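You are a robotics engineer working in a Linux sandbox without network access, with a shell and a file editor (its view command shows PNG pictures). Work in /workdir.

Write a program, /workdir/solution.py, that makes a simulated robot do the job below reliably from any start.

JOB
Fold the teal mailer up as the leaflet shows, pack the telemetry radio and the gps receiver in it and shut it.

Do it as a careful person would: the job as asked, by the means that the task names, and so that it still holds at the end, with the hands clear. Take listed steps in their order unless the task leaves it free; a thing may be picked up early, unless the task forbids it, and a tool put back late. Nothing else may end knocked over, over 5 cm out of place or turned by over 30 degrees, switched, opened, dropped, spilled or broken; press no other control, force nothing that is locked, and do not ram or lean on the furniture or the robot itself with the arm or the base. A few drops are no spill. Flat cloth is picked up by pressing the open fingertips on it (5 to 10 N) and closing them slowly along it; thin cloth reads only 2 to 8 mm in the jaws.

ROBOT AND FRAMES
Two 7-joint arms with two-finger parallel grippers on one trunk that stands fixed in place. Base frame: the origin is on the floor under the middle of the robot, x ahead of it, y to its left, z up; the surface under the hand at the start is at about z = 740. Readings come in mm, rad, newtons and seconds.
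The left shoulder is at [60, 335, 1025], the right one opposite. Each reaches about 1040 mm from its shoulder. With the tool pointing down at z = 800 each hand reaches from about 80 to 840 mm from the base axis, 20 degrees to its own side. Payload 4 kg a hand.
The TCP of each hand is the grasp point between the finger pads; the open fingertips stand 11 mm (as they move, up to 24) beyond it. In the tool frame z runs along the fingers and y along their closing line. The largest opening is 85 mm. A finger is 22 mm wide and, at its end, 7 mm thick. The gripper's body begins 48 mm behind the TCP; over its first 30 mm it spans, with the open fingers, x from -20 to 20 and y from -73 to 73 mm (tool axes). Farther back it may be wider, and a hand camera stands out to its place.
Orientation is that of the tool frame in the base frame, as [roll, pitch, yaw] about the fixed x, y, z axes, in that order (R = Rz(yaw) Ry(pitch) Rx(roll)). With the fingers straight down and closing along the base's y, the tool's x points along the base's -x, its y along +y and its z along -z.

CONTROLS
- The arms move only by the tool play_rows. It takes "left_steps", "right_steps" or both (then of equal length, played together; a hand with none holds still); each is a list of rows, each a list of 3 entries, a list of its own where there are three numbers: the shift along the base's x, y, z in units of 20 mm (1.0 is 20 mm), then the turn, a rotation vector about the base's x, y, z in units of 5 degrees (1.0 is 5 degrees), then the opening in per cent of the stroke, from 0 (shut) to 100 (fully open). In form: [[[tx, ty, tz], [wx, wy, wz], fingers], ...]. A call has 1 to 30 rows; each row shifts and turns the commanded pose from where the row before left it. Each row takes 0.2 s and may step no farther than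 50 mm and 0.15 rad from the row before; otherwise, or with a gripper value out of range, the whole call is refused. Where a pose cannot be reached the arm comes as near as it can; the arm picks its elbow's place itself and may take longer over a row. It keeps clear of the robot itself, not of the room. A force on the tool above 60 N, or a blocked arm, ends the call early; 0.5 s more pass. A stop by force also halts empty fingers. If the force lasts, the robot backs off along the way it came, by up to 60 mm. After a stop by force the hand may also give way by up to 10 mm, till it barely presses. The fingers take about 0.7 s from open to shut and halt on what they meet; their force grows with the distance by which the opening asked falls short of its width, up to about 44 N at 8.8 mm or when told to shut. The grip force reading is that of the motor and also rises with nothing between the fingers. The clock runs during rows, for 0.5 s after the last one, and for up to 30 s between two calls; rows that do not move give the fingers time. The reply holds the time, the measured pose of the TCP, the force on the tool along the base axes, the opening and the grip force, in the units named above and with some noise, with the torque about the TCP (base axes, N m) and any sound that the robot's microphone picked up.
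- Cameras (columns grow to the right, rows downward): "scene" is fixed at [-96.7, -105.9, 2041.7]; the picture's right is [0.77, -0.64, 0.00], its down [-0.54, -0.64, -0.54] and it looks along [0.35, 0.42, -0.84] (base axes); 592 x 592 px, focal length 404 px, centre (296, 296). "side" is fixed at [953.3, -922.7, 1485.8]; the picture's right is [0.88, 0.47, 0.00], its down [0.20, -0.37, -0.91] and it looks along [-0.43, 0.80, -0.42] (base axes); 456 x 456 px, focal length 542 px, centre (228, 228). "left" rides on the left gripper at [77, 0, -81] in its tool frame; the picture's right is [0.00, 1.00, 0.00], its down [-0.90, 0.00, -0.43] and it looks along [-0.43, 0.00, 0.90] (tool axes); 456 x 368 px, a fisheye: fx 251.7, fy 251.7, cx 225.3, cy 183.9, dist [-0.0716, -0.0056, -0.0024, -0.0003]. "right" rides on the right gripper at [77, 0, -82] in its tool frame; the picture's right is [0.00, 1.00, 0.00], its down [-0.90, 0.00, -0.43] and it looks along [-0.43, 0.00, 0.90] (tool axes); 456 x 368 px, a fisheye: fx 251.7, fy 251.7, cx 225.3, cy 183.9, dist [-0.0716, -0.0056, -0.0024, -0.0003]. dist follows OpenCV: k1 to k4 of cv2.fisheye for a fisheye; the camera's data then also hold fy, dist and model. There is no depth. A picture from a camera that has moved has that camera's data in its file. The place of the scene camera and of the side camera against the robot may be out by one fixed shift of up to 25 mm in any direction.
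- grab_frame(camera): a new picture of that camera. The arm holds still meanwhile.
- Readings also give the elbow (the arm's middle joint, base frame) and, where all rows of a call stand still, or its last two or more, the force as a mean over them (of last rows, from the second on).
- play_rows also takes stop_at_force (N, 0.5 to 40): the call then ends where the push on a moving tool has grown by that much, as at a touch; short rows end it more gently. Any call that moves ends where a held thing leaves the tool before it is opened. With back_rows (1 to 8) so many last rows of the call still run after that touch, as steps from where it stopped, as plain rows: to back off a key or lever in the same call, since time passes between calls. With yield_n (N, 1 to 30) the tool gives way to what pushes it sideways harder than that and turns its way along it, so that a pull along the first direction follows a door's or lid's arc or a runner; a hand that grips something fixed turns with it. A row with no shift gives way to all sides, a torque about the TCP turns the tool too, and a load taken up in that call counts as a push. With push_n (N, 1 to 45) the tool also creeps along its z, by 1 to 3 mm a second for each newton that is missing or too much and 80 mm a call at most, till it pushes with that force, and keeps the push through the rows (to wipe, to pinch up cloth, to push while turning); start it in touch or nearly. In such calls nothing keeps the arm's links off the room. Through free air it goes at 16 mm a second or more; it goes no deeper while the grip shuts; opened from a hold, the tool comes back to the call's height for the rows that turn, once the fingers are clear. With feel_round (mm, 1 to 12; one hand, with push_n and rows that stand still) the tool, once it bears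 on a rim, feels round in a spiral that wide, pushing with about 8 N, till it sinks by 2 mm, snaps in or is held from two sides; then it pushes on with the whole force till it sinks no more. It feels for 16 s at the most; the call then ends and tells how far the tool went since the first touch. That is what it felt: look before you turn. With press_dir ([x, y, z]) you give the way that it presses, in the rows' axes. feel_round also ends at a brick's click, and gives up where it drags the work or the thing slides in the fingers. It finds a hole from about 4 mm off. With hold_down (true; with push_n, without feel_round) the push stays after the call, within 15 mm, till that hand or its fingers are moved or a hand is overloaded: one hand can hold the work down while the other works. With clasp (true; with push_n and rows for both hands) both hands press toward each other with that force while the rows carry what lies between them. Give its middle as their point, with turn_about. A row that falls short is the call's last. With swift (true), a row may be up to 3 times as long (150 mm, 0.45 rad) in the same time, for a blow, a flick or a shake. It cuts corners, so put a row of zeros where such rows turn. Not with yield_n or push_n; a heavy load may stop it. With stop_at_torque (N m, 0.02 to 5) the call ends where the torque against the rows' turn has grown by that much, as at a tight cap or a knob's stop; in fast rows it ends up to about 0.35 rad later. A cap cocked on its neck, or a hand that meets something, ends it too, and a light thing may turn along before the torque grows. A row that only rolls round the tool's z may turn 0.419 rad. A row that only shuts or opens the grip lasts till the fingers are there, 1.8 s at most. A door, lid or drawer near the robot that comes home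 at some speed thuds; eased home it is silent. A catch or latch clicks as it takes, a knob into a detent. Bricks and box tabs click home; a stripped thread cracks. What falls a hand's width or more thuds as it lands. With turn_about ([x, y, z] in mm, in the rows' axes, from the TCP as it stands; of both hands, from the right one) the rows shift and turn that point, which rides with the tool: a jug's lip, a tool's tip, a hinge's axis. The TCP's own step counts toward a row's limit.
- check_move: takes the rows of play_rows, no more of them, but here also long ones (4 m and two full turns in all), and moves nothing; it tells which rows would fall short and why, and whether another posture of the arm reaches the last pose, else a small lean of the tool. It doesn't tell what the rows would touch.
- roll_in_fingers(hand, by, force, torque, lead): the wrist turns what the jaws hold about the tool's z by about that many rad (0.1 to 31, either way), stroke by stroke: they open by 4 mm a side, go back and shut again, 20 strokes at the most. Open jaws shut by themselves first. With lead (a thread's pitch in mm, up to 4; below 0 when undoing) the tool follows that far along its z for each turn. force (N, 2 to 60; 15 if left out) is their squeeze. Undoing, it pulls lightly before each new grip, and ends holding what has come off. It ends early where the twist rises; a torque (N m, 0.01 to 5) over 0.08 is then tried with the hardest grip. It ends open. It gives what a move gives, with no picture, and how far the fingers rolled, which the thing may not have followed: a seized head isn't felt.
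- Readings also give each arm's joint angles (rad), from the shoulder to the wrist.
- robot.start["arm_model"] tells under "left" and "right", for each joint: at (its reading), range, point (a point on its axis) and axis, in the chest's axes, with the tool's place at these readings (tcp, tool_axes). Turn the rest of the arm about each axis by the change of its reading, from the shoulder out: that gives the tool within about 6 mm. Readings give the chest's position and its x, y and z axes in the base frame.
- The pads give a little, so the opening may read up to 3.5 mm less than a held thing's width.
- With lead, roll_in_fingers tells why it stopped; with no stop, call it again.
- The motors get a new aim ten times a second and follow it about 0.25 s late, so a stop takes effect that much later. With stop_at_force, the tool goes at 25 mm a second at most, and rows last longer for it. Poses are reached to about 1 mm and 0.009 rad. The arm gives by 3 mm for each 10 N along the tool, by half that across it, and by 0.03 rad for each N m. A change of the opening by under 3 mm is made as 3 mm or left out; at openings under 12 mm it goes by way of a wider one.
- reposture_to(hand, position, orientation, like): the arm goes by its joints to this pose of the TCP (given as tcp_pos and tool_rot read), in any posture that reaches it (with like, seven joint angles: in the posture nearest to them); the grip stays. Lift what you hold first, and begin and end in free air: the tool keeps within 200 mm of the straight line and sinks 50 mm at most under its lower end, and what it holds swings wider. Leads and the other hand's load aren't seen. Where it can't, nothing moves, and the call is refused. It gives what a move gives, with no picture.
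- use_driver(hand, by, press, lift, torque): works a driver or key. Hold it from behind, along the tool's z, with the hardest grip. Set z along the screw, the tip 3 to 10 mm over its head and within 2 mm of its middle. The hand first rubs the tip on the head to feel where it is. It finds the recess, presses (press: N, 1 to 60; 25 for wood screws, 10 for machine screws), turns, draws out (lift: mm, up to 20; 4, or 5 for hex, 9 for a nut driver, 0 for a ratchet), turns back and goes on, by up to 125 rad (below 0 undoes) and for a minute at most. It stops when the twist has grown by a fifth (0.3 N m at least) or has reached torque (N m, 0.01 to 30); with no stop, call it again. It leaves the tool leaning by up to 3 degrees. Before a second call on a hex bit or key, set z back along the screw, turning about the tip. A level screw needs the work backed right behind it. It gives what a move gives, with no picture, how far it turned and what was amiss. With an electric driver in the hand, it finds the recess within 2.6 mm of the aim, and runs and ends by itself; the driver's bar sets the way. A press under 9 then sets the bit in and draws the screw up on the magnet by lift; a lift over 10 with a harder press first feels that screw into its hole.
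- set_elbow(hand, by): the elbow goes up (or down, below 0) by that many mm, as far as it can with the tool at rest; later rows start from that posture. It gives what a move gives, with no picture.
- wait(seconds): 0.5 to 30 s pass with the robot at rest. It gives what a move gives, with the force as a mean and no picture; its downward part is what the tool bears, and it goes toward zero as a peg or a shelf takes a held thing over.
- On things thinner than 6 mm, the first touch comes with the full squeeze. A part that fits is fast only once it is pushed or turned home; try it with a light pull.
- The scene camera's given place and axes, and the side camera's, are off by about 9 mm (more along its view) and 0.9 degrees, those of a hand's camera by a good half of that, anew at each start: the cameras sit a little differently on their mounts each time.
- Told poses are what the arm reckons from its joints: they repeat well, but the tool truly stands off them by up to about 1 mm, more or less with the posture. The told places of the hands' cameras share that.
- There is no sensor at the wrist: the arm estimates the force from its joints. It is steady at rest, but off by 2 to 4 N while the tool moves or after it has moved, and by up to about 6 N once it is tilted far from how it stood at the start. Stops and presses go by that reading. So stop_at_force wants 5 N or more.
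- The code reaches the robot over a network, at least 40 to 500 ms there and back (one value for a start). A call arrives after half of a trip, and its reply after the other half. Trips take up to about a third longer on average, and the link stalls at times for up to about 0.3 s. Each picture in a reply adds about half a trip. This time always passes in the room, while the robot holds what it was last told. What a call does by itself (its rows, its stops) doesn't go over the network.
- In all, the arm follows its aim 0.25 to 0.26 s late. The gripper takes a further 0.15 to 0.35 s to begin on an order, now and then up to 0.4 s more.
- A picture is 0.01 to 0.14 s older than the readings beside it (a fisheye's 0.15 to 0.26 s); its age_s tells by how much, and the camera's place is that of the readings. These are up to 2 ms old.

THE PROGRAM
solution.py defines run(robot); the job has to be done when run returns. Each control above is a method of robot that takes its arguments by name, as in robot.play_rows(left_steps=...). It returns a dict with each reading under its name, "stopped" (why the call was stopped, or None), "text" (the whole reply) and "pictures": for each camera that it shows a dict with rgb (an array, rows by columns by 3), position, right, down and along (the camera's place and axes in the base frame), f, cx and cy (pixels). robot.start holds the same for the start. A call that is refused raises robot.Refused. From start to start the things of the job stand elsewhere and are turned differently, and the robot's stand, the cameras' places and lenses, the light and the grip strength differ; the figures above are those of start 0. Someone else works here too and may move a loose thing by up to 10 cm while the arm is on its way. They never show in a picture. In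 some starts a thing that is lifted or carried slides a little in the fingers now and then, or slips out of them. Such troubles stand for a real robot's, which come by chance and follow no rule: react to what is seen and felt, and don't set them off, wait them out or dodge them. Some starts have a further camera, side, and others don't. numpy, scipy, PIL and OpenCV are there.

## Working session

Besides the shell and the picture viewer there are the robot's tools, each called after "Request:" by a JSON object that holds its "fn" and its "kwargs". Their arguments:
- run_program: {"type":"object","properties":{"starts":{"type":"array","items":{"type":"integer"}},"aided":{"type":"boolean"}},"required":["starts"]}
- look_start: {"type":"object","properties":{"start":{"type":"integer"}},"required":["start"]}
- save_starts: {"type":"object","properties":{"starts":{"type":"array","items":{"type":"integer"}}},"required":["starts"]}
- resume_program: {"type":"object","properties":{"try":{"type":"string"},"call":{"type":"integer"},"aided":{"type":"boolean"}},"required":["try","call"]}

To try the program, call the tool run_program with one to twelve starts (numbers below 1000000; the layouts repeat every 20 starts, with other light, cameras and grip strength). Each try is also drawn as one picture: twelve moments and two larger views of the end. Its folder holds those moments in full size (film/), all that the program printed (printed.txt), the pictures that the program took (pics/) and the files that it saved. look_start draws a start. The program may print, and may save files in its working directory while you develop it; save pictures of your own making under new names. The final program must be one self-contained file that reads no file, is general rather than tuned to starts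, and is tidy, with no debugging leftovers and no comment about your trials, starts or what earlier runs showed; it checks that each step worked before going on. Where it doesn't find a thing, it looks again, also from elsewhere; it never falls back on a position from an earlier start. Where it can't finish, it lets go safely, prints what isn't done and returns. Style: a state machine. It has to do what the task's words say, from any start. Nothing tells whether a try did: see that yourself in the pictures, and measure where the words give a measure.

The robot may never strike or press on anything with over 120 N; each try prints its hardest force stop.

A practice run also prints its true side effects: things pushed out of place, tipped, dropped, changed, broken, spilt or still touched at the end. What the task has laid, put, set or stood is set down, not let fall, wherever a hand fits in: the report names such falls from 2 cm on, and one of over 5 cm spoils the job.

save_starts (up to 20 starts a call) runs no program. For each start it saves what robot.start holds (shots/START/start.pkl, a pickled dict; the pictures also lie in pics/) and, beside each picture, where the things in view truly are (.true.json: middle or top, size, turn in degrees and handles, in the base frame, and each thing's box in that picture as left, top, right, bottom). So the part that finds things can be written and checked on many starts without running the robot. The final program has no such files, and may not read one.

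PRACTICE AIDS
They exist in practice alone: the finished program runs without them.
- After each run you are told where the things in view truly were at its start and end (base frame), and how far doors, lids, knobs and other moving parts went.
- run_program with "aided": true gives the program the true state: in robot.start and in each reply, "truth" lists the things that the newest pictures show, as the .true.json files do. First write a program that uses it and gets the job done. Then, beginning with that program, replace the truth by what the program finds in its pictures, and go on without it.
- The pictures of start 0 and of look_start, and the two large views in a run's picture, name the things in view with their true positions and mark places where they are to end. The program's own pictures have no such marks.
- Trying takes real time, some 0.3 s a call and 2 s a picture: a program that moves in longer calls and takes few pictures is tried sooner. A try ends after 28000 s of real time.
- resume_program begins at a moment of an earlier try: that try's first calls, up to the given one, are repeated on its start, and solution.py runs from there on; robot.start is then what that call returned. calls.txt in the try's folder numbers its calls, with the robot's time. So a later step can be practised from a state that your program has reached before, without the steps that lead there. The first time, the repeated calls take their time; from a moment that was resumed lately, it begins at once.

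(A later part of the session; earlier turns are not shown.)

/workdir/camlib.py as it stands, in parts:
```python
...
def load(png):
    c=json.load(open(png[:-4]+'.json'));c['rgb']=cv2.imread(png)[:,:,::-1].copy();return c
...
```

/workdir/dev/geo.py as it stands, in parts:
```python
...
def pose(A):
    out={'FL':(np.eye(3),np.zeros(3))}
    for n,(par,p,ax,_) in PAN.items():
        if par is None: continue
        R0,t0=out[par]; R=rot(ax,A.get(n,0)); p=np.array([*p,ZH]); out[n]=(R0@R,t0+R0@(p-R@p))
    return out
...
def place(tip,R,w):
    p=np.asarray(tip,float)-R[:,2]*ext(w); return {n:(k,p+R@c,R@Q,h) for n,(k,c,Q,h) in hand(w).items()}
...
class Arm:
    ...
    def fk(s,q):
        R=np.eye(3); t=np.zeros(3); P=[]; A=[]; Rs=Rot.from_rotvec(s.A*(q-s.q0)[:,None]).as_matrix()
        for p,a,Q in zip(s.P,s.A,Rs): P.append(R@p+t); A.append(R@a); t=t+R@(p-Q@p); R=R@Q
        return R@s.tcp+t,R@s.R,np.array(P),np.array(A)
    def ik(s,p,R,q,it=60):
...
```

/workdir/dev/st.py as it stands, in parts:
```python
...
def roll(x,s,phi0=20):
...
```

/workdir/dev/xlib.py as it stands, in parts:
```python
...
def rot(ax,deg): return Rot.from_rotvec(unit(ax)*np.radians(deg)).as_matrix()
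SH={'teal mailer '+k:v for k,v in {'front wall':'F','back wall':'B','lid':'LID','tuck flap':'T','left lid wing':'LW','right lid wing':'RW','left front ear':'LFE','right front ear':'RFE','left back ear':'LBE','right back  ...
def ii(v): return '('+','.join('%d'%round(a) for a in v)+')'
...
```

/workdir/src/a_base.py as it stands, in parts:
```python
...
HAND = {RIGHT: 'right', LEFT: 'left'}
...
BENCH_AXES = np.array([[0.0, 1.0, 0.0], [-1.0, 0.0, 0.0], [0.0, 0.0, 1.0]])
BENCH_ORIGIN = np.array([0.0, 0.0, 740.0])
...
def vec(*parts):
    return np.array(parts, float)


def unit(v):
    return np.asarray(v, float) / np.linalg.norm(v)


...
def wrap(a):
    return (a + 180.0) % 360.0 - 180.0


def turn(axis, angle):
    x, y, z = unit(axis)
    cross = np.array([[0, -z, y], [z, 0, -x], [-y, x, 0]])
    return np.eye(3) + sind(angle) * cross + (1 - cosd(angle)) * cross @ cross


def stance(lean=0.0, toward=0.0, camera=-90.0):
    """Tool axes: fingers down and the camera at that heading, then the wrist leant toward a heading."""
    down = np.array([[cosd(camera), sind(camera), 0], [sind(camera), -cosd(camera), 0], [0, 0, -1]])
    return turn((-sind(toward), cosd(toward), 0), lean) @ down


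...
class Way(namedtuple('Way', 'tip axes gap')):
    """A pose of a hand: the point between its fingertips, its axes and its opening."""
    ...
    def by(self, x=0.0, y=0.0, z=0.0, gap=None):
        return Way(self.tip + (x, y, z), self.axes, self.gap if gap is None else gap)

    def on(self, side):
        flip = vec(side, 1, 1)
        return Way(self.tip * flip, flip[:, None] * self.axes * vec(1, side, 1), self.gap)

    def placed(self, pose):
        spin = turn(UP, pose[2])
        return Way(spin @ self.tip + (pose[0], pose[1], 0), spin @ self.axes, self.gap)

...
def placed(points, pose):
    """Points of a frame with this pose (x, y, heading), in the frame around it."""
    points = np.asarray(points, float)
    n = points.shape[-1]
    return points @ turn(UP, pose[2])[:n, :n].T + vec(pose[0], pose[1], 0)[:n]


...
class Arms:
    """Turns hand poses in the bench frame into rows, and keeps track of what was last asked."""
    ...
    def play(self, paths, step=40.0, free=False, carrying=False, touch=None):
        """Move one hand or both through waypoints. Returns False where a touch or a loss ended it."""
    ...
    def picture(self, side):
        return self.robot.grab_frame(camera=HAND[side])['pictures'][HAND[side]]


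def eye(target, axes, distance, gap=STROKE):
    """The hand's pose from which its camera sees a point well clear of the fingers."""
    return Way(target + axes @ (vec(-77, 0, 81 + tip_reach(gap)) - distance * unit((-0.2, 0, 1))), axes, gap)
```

View /workdir/v/a.png

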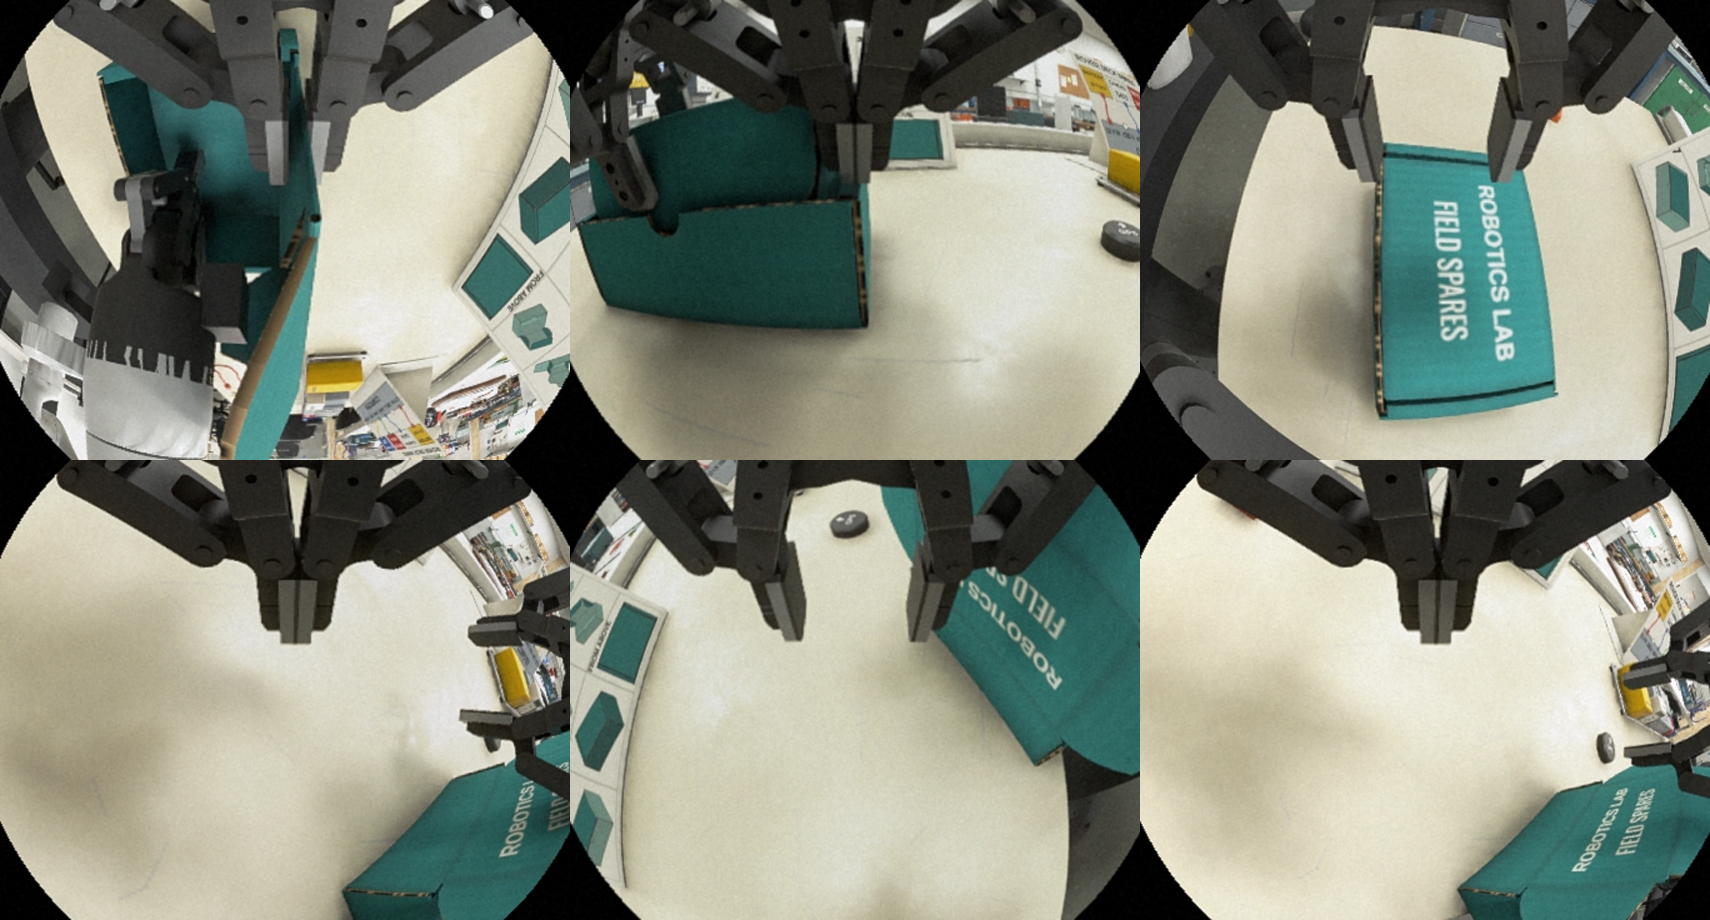

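```bash
cd /workdir && cat > src/b_model.py <<'E'
from a_base import *
# ---------------------------------------------------------------- the mailer's shape

CARD = 2.7
Panel = namedtuple('Panel', 'parent hinge axis outline')


def cut_blank():
    """The panels as they lie flat, each with the crease that joins it to its parent."""
    def whole(*half):
        return np.array(list(half) + [(-x, y) for x, y in reversed(half)], float)

    panels = {
        'floor': Panel(None, None, None, whole((88.3, -54), (88.3, 54))),
        'front': Panel('floor', (0, -54), (-1, 0, 0), whole((85, -112.5), (85, -54))),
        'back': Panel('floor', (0, 54), (1, 0, 0), whole((85, 54), (85, 113))),
        'lid': Panel('back', (0, 113), (1, 0, 0), whole((77, 113), (77, 217.5))),
        'tuck': Panel('lid', (0, 217.5), (1, 0, 0), whole((72, 217.5), (72, 250), (66, 264), (52, 270))),
    }
    for side in HAND:
        for name, parent, outline in (
                ('front ear', 'front', [(85, -111), (110, -111), (133, -96), (133, -57), (85, -57)]),
                ('back ear', 'back', [(85, 57), (133, 57), (133, 96), (110, 111), (85, 111)]),
                ('outer', 'floor', [(88.3, -55), (147.3, -55), (147.3, 55), (88.3, 55)]),
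                ('top', ('outer', side), [(147.3, -52), (154.2, -52), (154.2, 52), (147.3, 52)]),
                ('inner', ('top', side), [(154.2, -50), (211, -47), (211, 47), (154.2, 50)]),
                ('wing', 'lid', [(77, 117), (100, 125), (118, 141), (127, 160), (127, 196), (105, 207), (77, 211)])):
            outline = np.array(outline, float) * (side, 1)
            panels[name, side] = Panel(parent, (outline[0, 0], 0), (0, -side, 0), outline)
    return panels


PANELS = cut_blank()


def fold(angles):
    """For each panel, the turn and the shift that take it from the flat blank to its folded place."""
    frames = {'floor': (np.eye(3), np.zeros(3))}
    for name, panel in PANELS.items():
        if panel.parent:
            axes, origin = frames[panel.parent]
            spin, hinge = turn(panel.axis, angles.get(name, 0.0)), vec(*panel.hinge, CARD / 2)
            frames[name] = axes @ spin, origin + axes @ (hinge - spin @ hinge)
    return frames


def underside(angles, name, x, y):
    """A point of the face that lay on the table, and that face's outward normal."""
    axes, origin = fold(angles)[name]
    return axes @ vec(x, y, 0) + origin, -axes[:, 2]


def rim_samples(outline, spacing=5.0):
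    """Points round a panel on both of its faces, each with a second one a little farther along."""
    pairs = []
    for a, b in zip(outline, np.roll(outline, -1, axis=0)):
        count = int(np.ceil(np.linalg.norm(b - a) / spacing))
        for point in a + np.outer((np.arange(count) + 0.5) / count, b - a):
            pairs += [[(*point, z), (*(point + unit(b - a)), z)] for z in (0, CARD)]
    return np.array(pairs)


def face_samples(outline, spacing):
    low, high = outline.min(axis=0), outline.max(axis=0)
    xs, ys = (np.linspace(a + 3, b - 3, max(1, round((b - a) / spacing) + 1)) for a, b in zip(low, high))
    contour = outline.astype(np.float32)
    return np.array([(x, y, CARD / 2) for x in xs for y in ys if cv2.pointPolygonTest(contour, (x, y), False) > 0])


def hull_samples(outline, spacing=10.0):
    points = [a + (b - a) * k for a, b in zip(outline, np.roll(outline, -1, axis=0))
              for k in np.linspace(0, 1, int(np.ceil(np.linalg.norm(b - a) / spacing)), endpoint=False)]
    return np.array([[(*p, z) for p in points] for z in (0, CARD)])


RIMS = {name: rim_samples(panel.outline) for name, panel in PANELS.items()}
FACES = {name: face_samples(panel.outline, 40.0) for name, panel in PANELS.items()}
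HULLS = {name: hull_samples(panel.outline) for name, panel in PANELS.items()}


class Shape(namedtuple('Shape', 'pose angles')):
    """The mailer as it stands: its pose on the bench and the angles of its creases."""

    def points(self, samples):
        frames = fold(self.angles)
        return [placed(samples[name] @ axes.T + origin, self.pose) for name, (axes, origin) in frames.items()]

    def bent(self, angles):
        return Shape(self.pose, {**self.angles, **angles})

    def angle(self, name):
        return self.angles.get(name, 0.0)
E
cat > src/c_sight.py <<'E'
from b_model import *
# ---------------------------------------------------------------- pictures

class View:
    """A picture from a hand's camera. The mount is that camera's shared, self-calibrated correction."""

    def __init__(self, picture, side, mount):
        self.side, self.mount = side, mount
        axes = np.column_stack([picture['right'], picture['down'], picture['along']])
        self.axes = Rotation.from_matrix(BENCH_AXES.T @ axes).as_matrix()
        self.place = (np.asarray(picture['position']) - BENCH_ORIGIN) @ BENCH_AXES
        self.focal = vec(picture['f'], picture.get('fy', picture['f']))
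        self.centre = vec(picture['cx'], picture['cy'])
        self.lens = np.append(picture['dist'][::-1], 1.0)
        self.rgb = picture['rgb'].astype(np.float32)
        red, green, blue = cv2.split(cv2.GaussianBlur(self.rgb, (0, 0), 0.8))
        high, low = np.maximum.reduce([red, green, blue]), np.minimum.reduce([red, green, blue])
        self.teal = (np.minimum(green, blue) - red > 0.24 * (high + 20)) & (blue < 1.35 * green)
        self.orange = (red - blue > 0.3 * (high + 20)) & (red - green > 0.08 * high) & (green > 0.28 * red)
        pale = (high - low < 0.26 * high) & (low > 90)
        self.level = float(np.percentile(low[pale], 75)) if pale.sum() > 2000 else 200.0
        self.bare = pale & (low > 0.58 * self.level)
        self.dark = ~self.teal & (high < 0.55 * self.level)
        self.evidence = self.teal.astype(np.float32) - self.bare

    def project(self, points, mount=None):
        mount = self.mount if mount is None else mount
        local = ((points - self.place) @ self.axes - mount[:3]) @ Rotation.from_rotvec(mount[3:], degrees=True).as_matrix()
        radius = np.hypot(local[..., 0], local[..., 1]) + 1e-9
        angle = np.minimum(np.arctan2(radius, local[..., 2]), 1.45)
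        return self.centre + self.focal * local[..., :2] * (angle * np.polyval(self.lens, angle ** 2) / radius)[..., None]

    def sees(self, pixels):
        size = vec(self.rgb.shape[1], self.rgb.shape[0])
        inside = ((pixels > 3) & (pixels < size - 4)).all(axis=-1)
        return inside & (np.linalg.norm((pixels - self.centre) / self.focal, axis=-1) < 0.86)

    def read(self, image, pixels):
        values = ndimage.map_coordinates(np.asarray(image, np.float32), [pixels[..., 1], pixels[..., 0]], order=1)
        return values * self.sees(pixels)

    def silhouette(self, shape, scale=1):
        mask = np.zeros((self.rgb.shape[0] * scale, self.rgb.shape[1] * scale), np.uint8)
        for hull in shape.points(HULLS):
            under, over = np.round(((self.project(hull) + 0.5) * scale - 0.5) * 16).astype(np.int32)
            for face in (under, over):
                cv2.fillPoly(mask, [face], 1, shift=4)
            for quad in np.stack([under, over, np.roll(over, 1, 0), np.roll(under, 1, 0)], axis=1):
                cv2.fillConvexPoly(mask, quad, 1, shift=4)
        return mask

    def agreement(self, shape):
        """Teal pixels less bare ones under the shape's silhouette."""
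        return float(self.evidence[self.silhouette(shape) > 0].sum())

    def match_outline(self, shape, reach):
        """Pair the points of the shape's silhouette with the nearest edges between card and table."""
        pairs = self.project(np.concatenate(shape.points(RIMS)))
        pixels, along = pairs[:, 0], pairs[:, 1] - pairs[:, 0]
        normals = along[:, ::-1] * (1, -1) / (np.linalg.norm(along, axis=1, keepdims=True) + 1e-9)
        mask = self.silhouette(shape, 3)

        def covered(offset):
            spot = np.round((pixels + normals * offset + 0.5) * 3 - 0.5).astype(int)
            return mask[np.clip(spot[:, 1], 0, mask.shape[0] - 1), np.clip(spot[:, 0], 0, mask.shape[1] - 1)] > 0

        normals[covered(1.5)] *= -1
        outer = ~covered(0.6) & ~covered(2) & ~covered(4) & covered(-1.5) & covered(-3.5)
        index = np.flatnonzero(outer & self.sees(pixels) & (np.linalg.norm(along, axis=1) > 0.2))
        pixels, normals = pixels[index], normals[index]
        offsets = np.arange(-reach - 2.5, reach + 2.6, 0.5)
        profile = self.read(self.rgb[..., 0], pixels[:, None] + normals[:, None] * offsets[:, None])
        slope = np.maximum(np.gradient(profile, axis=1), 0)
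        peak = 5 + np.argmax((slope * np.exp(-0.5 * (offsets / reach) ** 2))[:, 5:-5], axis=1)
        window = peak[:, None] + np.arange(-4, 5)
        weights = np.take_along_axis(slope, window, axis=1)
        found = pixels + normals * ((weights * offsets[window]).sum(axis=1) / (weights.sum(axis=1) + 1e-6))[:, None]
        good = ((weights.sum(axis=1) > 0.2 * self.level) & (self.read(self.bare, found + 3 * normals) > 0.5)
                & (np.maximum(*(self.read(self.teal, found - k * normals) for k in (2.5, 5))) > 0.5))
        return index[good], normals[good], found[good]


Fit = namedtuple('Fit', 'shape edges share')


def refine(views, shape, creases=(), calibrate=False, reaches=(9, 5, 3, 2)):
    """Fit the pose, some creases and, on demand, the cameras' mounts to the outlines in the views."""
    mounts = {view.side: view.mount for view in views} if calibrate else {}
    first = np.concatenate([shape.pose, [shape.angle(name) for name in creases], [0.0], *mounts.values()])
    prior = first * (np.arange(len(first)) < 3 + len(creases))
    spread = np.concatenate([(30, 30, 15), [6.0] * len(creases), [0.3], (3, 3, 3, 0.4, 0.4, 0.4) * len(mounts)])

    def shape_of(x):
        return Shape(x[:3], {**shape.angles, **dict(zip(creases, x[3:]))})

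    def mounts_of(x):
        return dict(zip(mounts, x[4 + len(creases):].reshape(-1, 6)))

    def misses(x):
        points = np.concatenate(shape_of(x).points(RIMS))[:, 0]
        return np.concatenate([((view.project(points[index], mounts_of(x).get(view.side)) - found) * normals).sum(axis=1)
                               for view, (index, normals, found) in zip(views, matches)]) + x[3 + len(creases)]

    x = first.copy()
    for reach in reaches:
        matches = [view.match_outline(shape_of(x), reach) for view in views]
        miss = misses(x)
        slopes = np.column_stack([(misses(x + step) - miss) / 0.01 for step in 0.01 * np.eye(len(x))])
        change = np.zeros(len(x))
        for width in (reach, reach / 2, reach / 4, reach / 4):
            weighted = slopes.T / (1 + ((miss + slopes @ change) / width) ** 2) ** 2
            change = -np.linalg.solve(weighted @ slopes + np.diag(spread ** -2.0),
                                      weighted @ miss + (x - prior) / spread ** 2)
        x += change
        for side, mount in mounts_of(x).items():
            mounts[side][:] = mount
    shape = shape_of(x)
    matches = [view.match_outline(shape, 8) for view in views]
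    close = np.abs(misses(x)) < 1.5
    return Fit(shape, int(close.sum()), float(close.sum() / max(len(close), 1)))


def search(views, shape, reach, swing):
    """The pose, within some reach and swing of the shape's own, that puts most of it on teal."""
    points = np.concatenate(Shape((0, 0, 0), shape.angles).points(FACES))
    images = [cv2.GaussianBlur(view.evidence, (0, 0), 2) for view in views]

    def best(pose, reach, swing, step, twist):
        grid = np.arange(-reach, reach + 0.1, step)
        shifts = np.stack(np.meshgrid(pose[0] + grid, pose[1] + grid, 0), axis=-1).reshape(-1, 1, 3)
        for angle in pose[2] + np.arange(-swing, swing + 0.1, twist):
            cloud = placed(points, (0, 0, angle)) + shifts
            scores = sum(view.read(image, view.project(cloud)).sum(axis=1) for view, image in zip(views, images))
            yield scores.max(), (*shifts[scores.argmax(), 0, :2], wrap(angle))

    rough = sorted(best(shape.pose, reach, swing, 25, 12))[-5:]
    return Shape(vec(*max(max(best(pose, 20, 9, 5, 3)) for _, pose in rough)[1]), shape.angles)
E
cat > dev/vt.py <<'E'
import sys,pickle,glob,time; sys.path.insert(0,'/workdir/src')
from c_sight import *
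np.set_printoptions(precision=1,suppress=True,linewidth=200)
NAMES={'front wall':'front','back wall':'back','lid':'lid','tuck flap':'tuck'}
for s,n in HAND.items(): NAMES.update({f'{n} {a}':(b,s) for a,b in (('lid wing','wing'),('front ear','front ear'),('back ear','back ear'),('outer wall','outer'),('wall top','top'),('inner wall','inner'))})
NAMES={'teal mailer '+k:v for k,v in NAMES.items()}
def things(t):
    t=t or []
    return {x['name']:x for x in (t.get('things',[]) if isinstance(t,dict) else t)}
def bench(p): return (np.array(p,float)-BENCH_ORIGIN)@BENCH_AXES
def true_angles(T): return {NAMES[k]:v['now'] for k,v in T.items() if k in NAMES}
def true_pose(last,A):
    F=fold(A); P=[];Q=[]
    for k,v in last.items():
        n=NAMES.get(k)
        if n in('front','back') or (isinstance(n,tuple) and n[0] in('outer','top','inner')):
            pn=PANELS[n]; R,t=F[pn.parent]; P.append((R@vec(*pn.hinge,1.35)+t)[:2]); Q.append(bench(v['pivot'])[:2])
    m=last.get('teal mailer')
    if m is None: return None
    c=bench(m['centre'])[:2]; yaw=m['yaw']+90
    if len(P)>=4:
        P=np.array(P+[(0,0)]);Q=np.array(Q+[c]);a=P-P.mean(0);b=Q-Q.mean(0); yaw=np.degrees(np.arctan2((a[:,0]*b[:,1]-a[:,1]*b[:,0]).sum(),(a*b).sum())); c=Q.mean(0)-placed(P.mean(0),(0,0,yaw))
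    return vec(*c,wrap(yaw))
def survey(s):
    d=pickle.load(open(sorted(glob.glob(f'/workdir/runs/*_start{s}/survey.pkl'))[-1],'rb')); M={k:np.zeros(6) for k in HAND}
    return [View(v['pic'],v['side'],M[v['side']]) for v in d['views']],M,d
E
cat > v/t1.py <<'E'
import sys; sys.path.insert(0,'dev')
from vt import *
acc=[]
for s in range(10):
    V,M,d=survey(s); tp=true_pose(d['truth'],{}); t=time.time()
    sh=search(V[:2],Shape(vec(0,500,0),{}),350,180); t1=time.time()
    f=refine(V[:2],sh); f2=refine(V,f.shape,calibrate=True,reaches=(12,9,5,3,2,2)); 
    print(s,tp,sh.pose-tp,f.shape.pose-tp,'cal',f2.shape.pose-tp,f2.edges,round(f2.share,2),M[1],M[-1],'%.1f %.1f'%(t1-t,time.time()-t1))
    xs=np.arange(-230,230,.25); ys=np.arange(290,-130,-.25); X,Y=np.meshgrid(xs,ys); P=placed(np.stack([X,Y,X*0+2],-1),f2.shape.pose)
    for v in V[4:]:
        px=v.project(P); im=cv2.remap(v.rgb,*px.astype(np.float32).transpose(2,0,1),cv2.INTER_LINEAR); ok=v.sees(px)&(v.read(v.dark,px)<.01)
        acc.append((im*ok[...,None]*200/v.level,ok.astype(np.float32)))
        if len(acc)>1: acc=[(acc[0][0]+acc[1][0],acc[0][1]+acc[1][1])]
im=acc[0][0]/np.maximum(acc[0][1],1)[...,None]; np.save('v/mean.npy',im)
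E
python3 v/t1.py
```

```text
0 [ 46.4 433.   48.3] [ -96.4   37.  -129.3] [-111.    40.6 -131.3] cal [-115.    40.6 -132.6] 325 0.25 [ 0.9  0.4  4.  -0.  -0.  -0.1] [-2.6  1.9  5.6 -0.2 -0.3 -0.2] 1.0 0.6
1 [-43.  426.4  12.2] [ -62.    58.6 -120.2] [ -69.4   58.8 -119.5] cal [ -73.4   54.2 -117.6] 249 0.2 [ 0.7 -4.8  5.2  0.6 -0.  -0.4] [-1.  -2.6  2.9  0.2  0.3  0. ] 0.8 0.6
2 [-25.  583.7  28.3] [15.  16.3  7.7] [ 4.6 -5.9 -0.6] cal [-0.2 -0.1  0. ] 2972 0.91 [-6.  -1.1 -3.7  0.3  0.4 -0.5] [ 0.2 -1.2  3.2 -0.6  0.4 -0.5] 0.8 0.6
3 [ 32.9 414.1 -21.9] [  12.1   95.9 -128.1] [  18.5  107.5 -132.5] cal [  18.8  113.6 -135.5] 261 0.22 [ 2.3 -1.8  7.8 -0.2  0.3 -0.1] [ 1.5 -0.9  5.1 -0.1  0.2  0.4] 0.8 0.6
4 [-41.  572.7 114.5] [ -94.    -7.7 -231.5] [-103.6   -9.2 -230.7] cal [-113.9  -12.8 -229.1] 282 0.21 [ 0.8 -1.6 -2.3  0.5  0.6  0.1] [-0.8  0.2  3.3  0.1 -0.4  0.7] 0.8 0.6
5 [-51.  502.1   2.3] [ -29.    97.9 -128.3] [ -31.9  110.4 -131.2] cal [ -38.9  113.1 -133. ] 281 0.21 [ 2.4 -4.2  2.6  0.5  0.7 -0.2] [-0.6 -2.7  0.3  0.1  0.2 -0.6] 0.8 0.6
6 [124.6 537.8 147.1] [ -69.6  -57.8 -231.1] [ -78.1  -67.9 -229.6] cal [ -83.6  -81.5 -226.6] 280 0.22 [-0.2 -2.1  7.5  0.2  0.2 -0.1] [-0.9 -4.1  5.4  0.4  0.3  0.4] 0.8 0.6
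7 [ 106.6  453.1 -130. ] [ 93.4 -43.1 229. ] [104.5 -54.3 226.7] cal [104.7 -51.6 226.9] 250 0.22 [ 1.  -1.3 -4.5  0.3  0.3 -0.3] [ 2.  -0.7  8.7  0.   0.2 -0.4] 0.9 0.6
8 [-170.   535.2  -50.9] [  5.  -40.2   2.9] [ 4.5 -4.  -0.1] cal [ 0.7 -1.2  0.1] 2829 0.92 [ 3.5 -1.3 -2.4 -0.3 -0.3  0.2] [ 1.3 -3.6 -0.1 -0.6  0.3 -0.5] 0.8 0.6
9 [-52.  492.8  -6.6] [ 37.   92.2 129.6] [ 41.6 104.2 133.6] cal [ 42.7 105.7 133.6] 308 0.22 [-0.3 -1.8 -0.1  0.2  0.1 -0. ] [ 1.3 -0.1  5.2 -0.  -0.1 -0. ] 0.8 0.6
```

```bash
cd /workdir && cat > v/t2.py <<'E'
import sys; sys.path.insert(0,'dev')
from vt import *
print({k:len(v) for k,v in FACES.items()})
V,M,d=survey(0); tp=true_pose(d['truth'],{})
sh=search(V[:2],Shape(vec(0,500,0),{}),350,180)
ims=[]
for v in V[:2]:
    im=np.dstack([v.teal,v.bare,v.orange]).astype(np.uint8)*120
    for s,c in ((Shape(tp,{}),(255,255,255)),(sh,(0,0,255))):
        p=v.project(np.concatenate(s.points(FACES))); print(v.read(v.evidence,p).sum(),len(p))
        for q in p: cv2.circle(im,tuple(np.round(q).astype(int)),1,c,-1)
    ims.append(im[::-1,::-1])
cv2.imwrite('v/a.png',np.hstack(ims))
E
python3 v/t2.py
```

```text
{'floor': 20, 'front': 10, 'back': 10, 'lid': 20, 'tuck': 8, ('front ear', 1): 3, ('back ear', 1): 3, ('outer', 1): 8, ('top', 1): 4, ('inner', 1): 6, ('wing', 1): 4, ('front ear', -1): 3, ('back ear', -1): 3, ('outer', -1): 8, ('top', -1): 4, ('inner', -1): 6, ('wing', -1): 4}
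113.2672 124
99.19747 124
90.08954 124
97.03102 124
```

View /workdir/v/a.png

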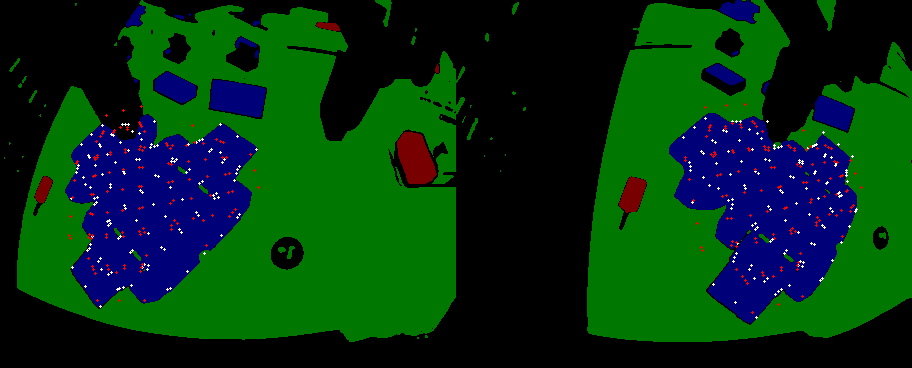

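```bash
cd /workdir && python3 - <<'E'
import re
s=open('src/b_model.py').read()
a=s.index('def face_samples'); b=s.index('def hull_samples')
s=s[:a]+'''def face_samples(outline, spacing=24.0):
    grid, contour = spacing * (np.arange(-12, 12) + 0.5), outline.astype(np.float32)
    points = [(x, y, CARD / 2) for x in grid for y in grid if cv2.pointPolygonTest(contour, (x, y), False) > 0]
    return np.reshape(points, (-1, 3))


'''+s[b:]
s=s.replace('face_samples(panel.outline, 40.0)','face_samples(panel.outline)')
open('src/b_model.py','w').write(s)
s=open('src/c_sight.py').read()
a=s.index('    rough = sorted(')
s=s[:a]+'''    starts = []
    for _, pose in sorted(best(shape.pose, reach, swing, 20, 10), reverse=True):
        if len(starts) < 4 and all(abs(wrap(pose[2] - other[2])) > 25 for other in starts):
            starts.append(pose)
    fits = [refine(views, Shape(vec(*max(best(pose, 20, 9, 5, 3))[1]), shape.angles)) for pose in starts]
    return max(fits, key=lambda fit: sum(view.agreement(fit.shape) for view in views))
'''
s=s.replace('"""The pose, within some reach and swing of the shape\'s own, that puts most of it on teal."""','"""Find the shape within some reach and swing of its pose, by how much of it falls on teal."""')
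s=s.replace("(red - green > 0.08 * high) & (green > 0.28 * red)","(np.abs(green - blue - 0.44 * (red - blue)) < 0.28 * (red - blue))")
open('src/c_sight.py','w').write(s)
s=open('v/t1.py').read()
s=s.replace("sh=search(V[:2],Shape(vec(0,500,0),{}),350,180)","sh=search(V[:2],Shape(vec(0,500,0),{}),340,180).shape")
open('v/t1.py','w').write(s)
E
python3 v/t1.py; python3 - <<'E'
import sys; sys.path.insert(0,'/workdir/dev')
from vt import *
im=np.load('/workdir/v/mean.npy'); im=((im+im[:,::-1])/2).clip(0,255).astype(np.uint8)[:,:,::-1].copy()
f=lambda p:np.round(np.stack([(p[:,0]+230)*4,(290-p[:,1])*4],-1)*16).astype(np.int32)
for p in PANELS.values(): cv2.polylines(im,[f(p.outline)],True,(0,0,255),1,cv2.LINE_AA,4)
cv2.imwrite('/workdir/v/a.png',np.hstack([im[40:900,900:1500],im[790:1650,900:1820]]))
E
```

```text
0 [ 46.4 433.   48.3] [-1.5 -2.9 -0.4] [-1.4 -2.7 -0.4] cal [-0.9  0.7 -0.2] 2920 0.91 [ 1.5  1.2  7.3 -0.   0.1 -0.1] [-5.4  3.4  9.8 -0.4 -0.6 -0.1] 3.0 0.6
1 [-43.  426.4  12.2] [3.7 1.5 0.1] [3.8 1.6 0.1] cal [-0.9  0.3  0.1] 3068 0.91 [-5.4 -0.7  5.4 -0.1  0.2  0.2] [ 2.3 -0.9  1.7  0.1  0.2  0.1] 2.4 0.6
2 [-25.  583.7  28.3] [ 4.6 -5.9 -0.6] [ 4.6 -5.9 -0.6] cal [-0.2 -0.1  0. ] 2970 0.91 [-6.  -1.1 -3.7  0.3  0.4 -0.5] [ 0.3 -1.2  3.2 -0.6  0.4 -0.5] 2.4 0.6
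3 [ 32.9 414.1 -21.9] [ 3.3 -3.   0.1] [ 3.3 -3.   0.1] cal [-1.1  0.2  0.2] 3057 0.91 [ 3.4  0.4  3.2 -0.3  0.  -0.2] [ 3.2  0.2  2.  -0.3  0.2 -0.1] 2.4 0.6
4 [-41.  572.7 114.5] [-3.2  1.5  0.1] [-3.5  1.3  0.1] cal [-0.  -1.   0.1] 3087 0.9 [  3.4  -7.4 -10.5   0.1   0.3  -0.2] [-3.8  2.   0.2  0.4  0.   0.1] 2.4 0.6
5 [-51.  502.1   2.3] [ 3.1  5.  -0.5] [ 3.1  4.7 -0.5] cal [ 0.   0.6 -0.1] 2772 0.84 [-1.1 -1.8 -2.8  0.3  0.4 -0.3] [ 3.5 -2.   3.3  0.  -0.  -0.3] 2.4 0.6
6 [124.6 537.8 147.1] [3.4 1.4 0.6] [3.4 1.4 0.6] cal [ 1.2  0.6 -0. ] 2771 0.92 [-2.6 -0.8  5.   0.1  0.4  0.4] [ 2.6 -0.6  1.9  0.4  0.3  0.4] 2.4 0.6
7 [ 106.6  453.1 -130. ] [ 3.4 -3.6 -0.5] [ 3.4 -3.6 -0.5] cal [ 0.1 -1.5 -0.1] 2632 0.92 [ 0.3  0.5 -3.  -0.2  0.3 -0.3] [ 0.4 -2.2  2.3 -0.3  0.4 -0.3] 2.5 0.6
8 [-170.   535.2  -50.9] [ 4.5 -4.  -0.2] [ 4.5 -3.9 -0.1] cal [ 0.7 -1.2  0.1] 2827 0.92 [ 3.5 -1.3 -2.4 -0.3 -0.3  0.2] [ 1.3 -3.6 -0.1 -0.6  0.3 -0.5] 2.3 0.6
9 [-52.  492.8  -6.6] [0.5 1.6 0.1] [0.6 1.3 0.1] cal [ 0.3 -0.4  0. ] 3002 0.92 [-0.6  1.3 -4.5  0.4 -0.1  0.1] [-0.1  2.4 -0.5 -0.1  0.2 -0.1] 2.3 0.6
```

View /workdir/v/a.png

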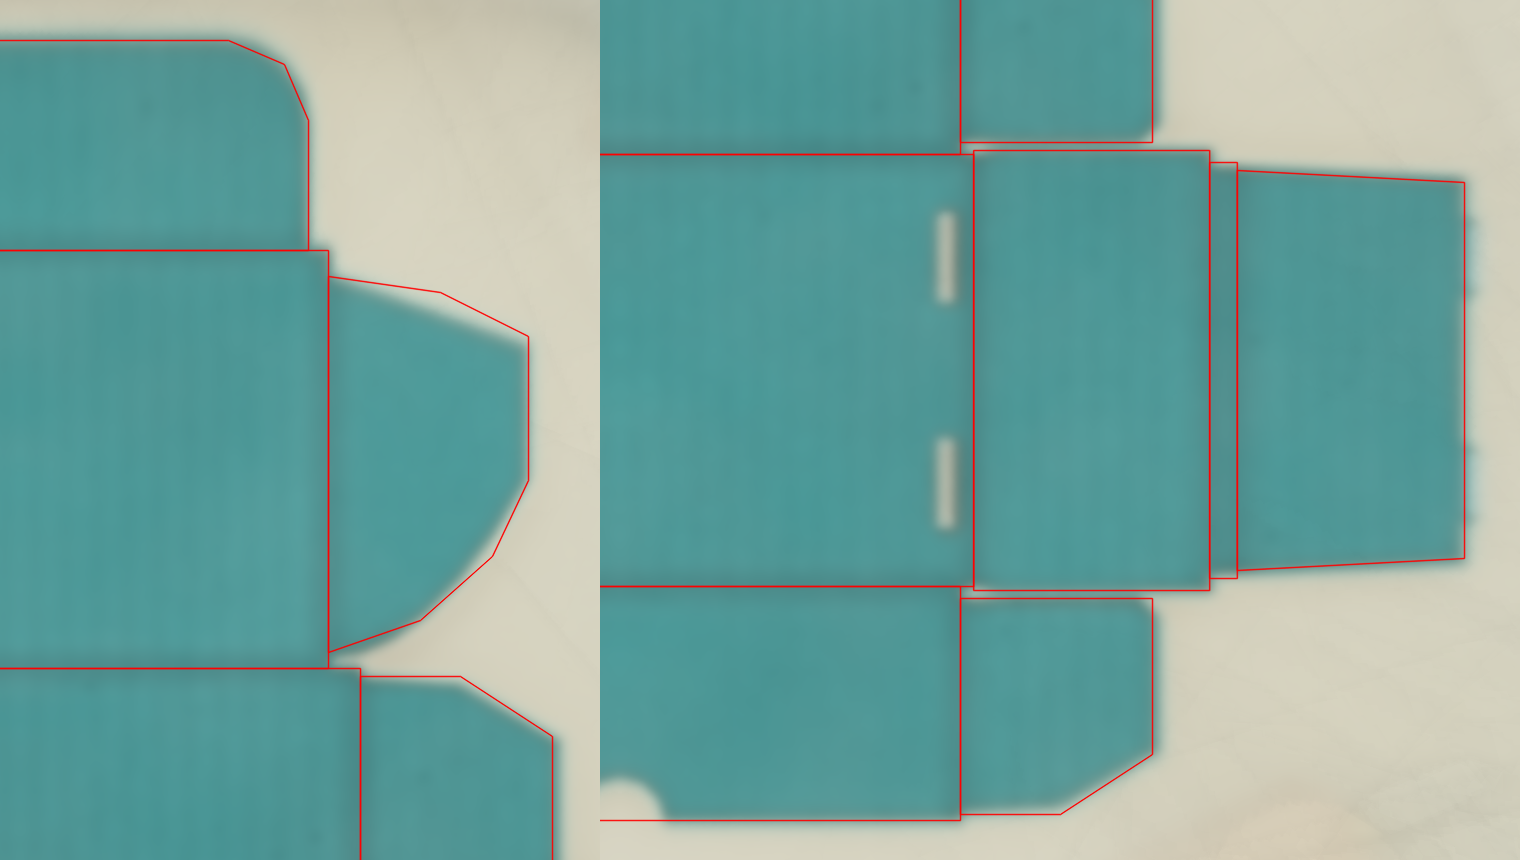

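```bash
cd /workdir && python3 - <<'E'
s=open('src/b_model.py').read()
s=s.replace("whole((85, -112.5), (85, -54))","whole((4.5, -102.5), (10, -108), (10.5, -112.5), (85, -112.5), (85, -54))")
s=s.replace("'front': Panel('floor', (0, -54), (-1, 0, 0), whole","'front': Panel('floor', (0, -54), (-1, 0, 0),\n                       whole")
s=s.replace("whole((72, 217.5), (72, 250), (66, 264), (52, 270))","whole((72, 217.5), (72, 252), (67, 264), (54, 270))")
s=s.replace("[(85, -111), (110, -111), (133, -96), (133, -57), (85, -57)]","[(85, -110.3), (110, -109), (134.2, -95), (134.2, -58), (85, -57)]")
s=s.replace("[(85, 57), (133, 57), (133, 96), (110, 111), (85, 111)]","[(85, 57), (134.2, 58), (134.2, 95), (110, 109), (85, 110.3)]")
s=s.replace("[(77, 117), (100, 125), (118, 141), (127, 160), (127, 196), (105, 207), (77, 211)]","[(77, 115.3), (94, 121.5), (109, 133), (120, 147.5), (127, 163), (127, 193.5), (77, 211)]")
open('src/b_model.py','w').write(s)
E
cat > v/t3.py <<'E'
import sys; sys.path.insert(0,'dev')
from vt import *
import collections
R=collections.defaultdict(list); lab=[]
for n,p in PANELS.items():
    for i,(a,b) in enumerate(zip(p.outline,np.roll(p.outline,-1,0))): lab+=[(n if isinstance(n,str) else n[0],tuple(np.abs((a+b)/2)*[1,np.sign(a[1]+b[1])]))]*(2*int(np.ceil(np.linalg.norm(b-a)/5)))
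for s in range(10):
    V,M,d=survey(s); tp=true_pose(d['truth'],{})
    f=refine(V,Shape(tp,{}),calibrate=True,reaches=(12,9,5,3,2,2)); print(s,f.shape.pose-tp,f.edges,round(f.share,2),M[1],M[-1])
    P=np.concatenate(f.shape.points(RIMS))[:,0]
    for v in V[4:]:
        i,n,q=v.match_outline(f.shape,3); e=((q-v.project(P[i]))*n).sum(1); e-=np.median(e)
        for k,x in zip(i,e): R[lab[k]].append(x)
print([(k[0],'%.0f,%.0f'%k[1],round(float(np.median(x)),1)) for k,x in sorted(R.items()) if len(x)>100])
E
python3 v/t3.py
cat > solution.py <<'E'
import sys,pickle; sys.path.insert(0,'/workdir/src')
from a_base import *
def run(robot):
    A=Arms(robot); out=[]; T={}
    def snap(s,tag):
        r=robot.grab_frame(camera=HAND[s]); t=r.get('truth') or []
        t=t.get('things',[]) if isinstance(t,dict) else t
        T.update({x['name']:x for x in t})
        out.append(dict(tag=tag,side=s,pic=r['pictures'][HAND[s]],state={k:v for k,v in A.state.items() if k not in('pictures','truth')},truth=t))
    def go(p):
        try: A.play(p,free=True)
        except Trouble as e: print('trouble',len(out))
    for x,y,cam in ((170,370,-90),(430,370,-125)):
        go({s:[Way((x,y,310),stance(camera=cam),85).on(s)] for s in HAND})
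        for s in HAND: snap(s,'map')
    m=T['teal mailer']; pose=(-m['centre'][1],m['centre'][0],m['yaw']+90); c=placed((0,50,0),pose)
    for s in HAND:
        for R,d in ((stance(),320),(stance(22,0,180),300),(stance(25,-45,-135),260)):
            w=eye(vec(0,0,0),R,d).on(s).by(*c); go({s:[w]}); snap(s,'cal')
        go({s:[Way((400,400,280),stance(camera=-125),85).on(s)]})
    pickle.dump(dict(views=out,truth=T),open('survey.pkl','wb'))
E
python3 - <<'E'
import pickle,numpy as np
for s in (2,4,6,7,8,9):
    d=pickle.load(open(f'/workdir/runs/028_start{s}/survey.pkl','rb'))
    for i,v in enumerate(d['views']):
        if 'out of reach' in v['state']['text']: h='left' if 'left' in [l for l in v['state']['text'].split('\n') if 'out of reach' in l][0][:40] else 'right'; print(s,i,v['state'][h+'_tcp_pos'],v['state'][h+'_joint angles'],[l for l in v['state']['text'].split('\n') if 'out of reach' in l][0][:150])
print(pickle.load(open('/workdir/shots/5/start.pkl','rb'))['arm_model']['left']['range'])
E
```

```text
0 [-0.8  0.7 -0.2] 3231 1.0 [ 1.2  1.6  7.6  0.   0.1 -0. ] [-5.7  3.3  9.6 -0.4 -0.6 -0.1]
1 [-0.8  0.2  0.1] 3388 0.99 [-6.  -0.8  5.5 -0.1  0.3  0.2] [ 2.1 -0.8  1.3  0.1  0.3  0.1]
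2 [-0.1  0.   0. ] 3266 0.99 [-5.9 -1.3 -3.7  0.3  0.4 -0.5] [-0.2 -1.5  3.2 -0.6  0.5 -0.5]
3 [-1.1  0.2  0.2] 3350 0.99 [ 3.3  0.4  3.3 -0.3  0.  -0.2] [ 3.2 -0.1  2.2 -0.3  0.2 -0.1]
4 [ 0.  -1.1  0.1] 3443 0.99 [  3.2  -7.9 -10.6   0.    0.3  -0.2] [-4.6  1.6  0.1  0.4  0.1  0.1]
5 [-0.1  0.1 -0. ] 3071 0.92 [-1.9 -1.9 -2.4  0.3  0.5 -0.3] [ 5.  -0.8  4.3  0.2 -0.2 -0.2]
6 [1.3 0.6 0. ] 3097 1.0 [-2.8 -1.2  5.1  0.   0.4  0.4] [2.3 0.  2.2 0.5 0.4 0.4]
7 [ 0.1 -1.2 -0.1] 2900 1.0 [ 1.1  0.8 -2.7 -0.2  0.2 -0.3] [ 0.5 -1.2  2.8 -0.2  0.4 -0.3]
8 [ 0.5 -0.9  0. ] 3118 1.0 [ 3.4 -1.4 -2.6 -0.3 -0.3  0.2] [ 1.5 -2.8 -0.1 -0.5  0.3 -0.5]
9 [ 0.2 -0.5  0. ] 3320 1.0 [-0.9  1.1 -4.6  0.4 -0.1  0. ] [ 0.3  2.4 -0.5 -0.1  0.1 -0.1]
[('back', '85,84', 0.5), ('back ear', '98,110', -0.0), ('back ear', '122,102', -0.2), ('back ear', '134,76', 0.1), ('front', '0,-102', -0.2), ('front', '7,-105', -0.2), ('front', '10,-110', -0.2), ('front', '48,-112', -0.0), ('front ear', '98,-110', -0.0), ('front ear', '122,-102', -0.1), ('front ear', '134,-76', -0.0), ('inner', '183,-48', 0.5), ('inner', '183,48', 0.5), ('inner', '211,0', -0.1), ('lid', '0,218', 0.1), ('lid', '77,165', 0.4), ('outer', '118,-55', 0.1), ('outer', '118,55', 0.0), ('outer', '147,0', 0.1), ('top', '151,-52', -0.6), ('top', '151,52', -0.7), ('tuck', '0,270', 0.0), ('tuck', '60,267', -0.1), ('tuck', '70,258', -0.1), ('tuck', '72,235', 0.0), ('wing', '86,118', 0.4), ('wing', '102,127', -0.0), ('wing', '102,202', -0.1), ('wing', '114,140', -0.6), ('wing', '124,155', -0.0), ('wing', '127,178', -0.3)]
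2 4 [638.7, 44.3, 973.2] [0.567, 1.206, -0.386, 0.031, 0.38, 1.904, 2.555] right hand out of reach, approached as far as the arm can: row 14 (row 14: joint 4 at its end (1 is at the shoulder); short by 6.0 mm and 0.0 rad)
4 8 [562.1, 105.8, 964.6] [0.941, 1.244, 1.902, 1.239, -1.396, 2.044, -3.06] left hand out of reach, approached as far as the arm can: row 3 (row 3: joint 6, 7 at its end (1 is at the shoulder); short by 3.0 mm and 0.07 rad)
6 5 [504.9, -130.3, 958.9] [1.018, 1.227, 1.929, 1.504, -1.295, 2.049, -3.06] right hand out of reach, approached as far as the arm can: row 5 (row 5: joint 6, 7 at its end (1 is at the shoulder); short by 5.0 mm and 0.105 rad)
6 7 [484.0, -1.3, 988.8] [1.234, 1.234, 1.986, 1.262, -1.349, 2.053, -3.058] left hand out of reach, approached as far as the arm can: row 12 (row 12: joint 6, 7 at its end (1 is at the shoulder); short by 22.0 mm and 0.017 rad
6 8 [484.2, 0.3, 987.2] [1.234, 1.234, 1.984, 1.278, -1.351, 2.047, -3.054] left hand out of reach, approached as far as the arm can: row 1 (row 1: joint 6, 7 at its end (1 is at the shoulder); short by 4.0 mm and 0.122 rad)
6 9 [482.8, 0.6, 985.3] [1.241, 1.246, 2.004, 1.302, -1.365, 2.049, -3.06] left hand out of reach, approached as far as the arm can: row 1 (row 1: joint 6, 7 at its end (1 is at the shoulder); short by 11.0 mm and 0.105 rad)
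7 5 [424.4, -205.7, 946.3] [0.974, 1.185, 1.979, 1.88, -1.122, 2.049, -3.063] right hand out of reach, approached as far as the arm can: row 9 (row 9: joint 6, 7 at its end (1 is at the shoulder); short by 6.0 mm and 0.105 rad)
8 4 [577.4, 123.7, 973.1] [0.71, 1.197, -0.445, 0.059, 0.44, 1.89, 2.395] right hand out of reach, approached as far as the arm can: row 16 (row 16: joint 4 at its end (1 is at the shoulder); short by 8.0 mm and 0.0 rad)
8 8 [576.5, 158.5, 960.8] [0.836, 1.237, 1.88, 1.258, -1.389, 2.049, -3.063] left hand out of reach, approached as far as the arm can: row 4 (row 4: joint 6, 7 at its end (1 is at the shoulder); short by 3.0 mm and 0.07 rad)
9 7 [548.2, 63.9, 976.6] [3.058, -1.07, 1.593, 1.206, 1.089, 1.723, 1.965] left hand out of reach, approached as far as the arm can: row 11 (row 11: joint 1 at its end (1 is at the shoulder); short by 20.0 mm and 0.017 rad)
[[-3.05433, 3.05433], [-2.19911, 2.19911], [-3.05433, 3.05433], [0.03491, 2.53073], [-3.05433, 3.05433], [-2.04204, 2.04204], [-3.05433, 3.05433]]
```

```bash
cd /workdir && python3 - <<'E'
import sys,pickle; sys.path.insert(0,'/workdir/dev')
from vt import *
import geo
st=pickle.load(open('/workdir/shots/5/start.pkl','rb'))
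for s in HAND:
    a=geo.Arm(st,HAND[s]); w=Way((330,350,300),stance(camera=-130),85).on(s); q=a.q0
    R0=a.R; R1=BENCH_AXES@w.axes; p1=BENCH_AXES@w.tcp+BENCH_ORIGIN; rv=Rotation.from_matrix(R1@R0.T).as_rotvec()
    for t in np.linspace(0,1,20): q,e=a.ik(a.tcp+t*(p1-a.tcp),Rotation.from_rotvec(rv*t).as_matrix()@R0,q)
    print(s,np.round(a.q0,2).tolist(),np.round(q,2).tolist(),e,a.fk(q)[2][3])
for s in range(20):
    d=pickle.load(open(f'/workdir/shots/{s}/start.pkl','rb')); print(s,d['left_joint angles'],d['right_joint angles']) if s in(1,4,6,9,12,18) else 0
E
```

```text
1 [-0.35, 0.58, -1.07, 1.4, 0.5, 1.45, 2.43] [-1.11, -0.01, -1.07, 1.85, -0.01, 1.3, 2.49] 8.881416598887916e-06 [  47.1 -324.  1445.2]
-1 [-0.25, 0.5, -0.75, 1.57, 0.35, 1.21, 2.58] [-0.69, -0.02, -0.67, 1.86, -0.01, 1.3, 2.47] 3.644837761092617e-06 [  47.2  328.2 1445.3]
1 [0.023, 0.208, -0.433, 1.545, 0.087, 1.408, 2.679] [-0.065, 0.339, -0.717, 1.499, 0.225, 1.388, 2.477]
4 [0.653, 0.475, 1.114, 1.452, -0.426, 1.475, -2.686] [-0.122, 0.557, -0.799, 1.337, 0.394, 1.408, 2.478]
6 [-0.283, 0.428, 0.447, 1.407, -0.185, 1.349, -2.405] [0.525, 0.496, 0.904, 1.555, -0.4, 1.285, -2.709]
9 [2.433, -0.782, 1.426, 1.494, 0.784, 1.728, 2.231] [0.148, 0.393, -0.559, 1.421, 0.206, 1.386, 2.431]
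12 [0.152, 0.469, 0.592, 1.393, -0.262, 1.356, -2.695] [-0.225, 0.429, 0.548, 1.372, -0.223, 1.401, -2.372]
18 [0.026, 0.583, 0.768, 1.274, -0.398, 1.433, -2.431] [0.372, 0.44, -0.335, 1.389, 0.145, 1.337, 2.431]
```

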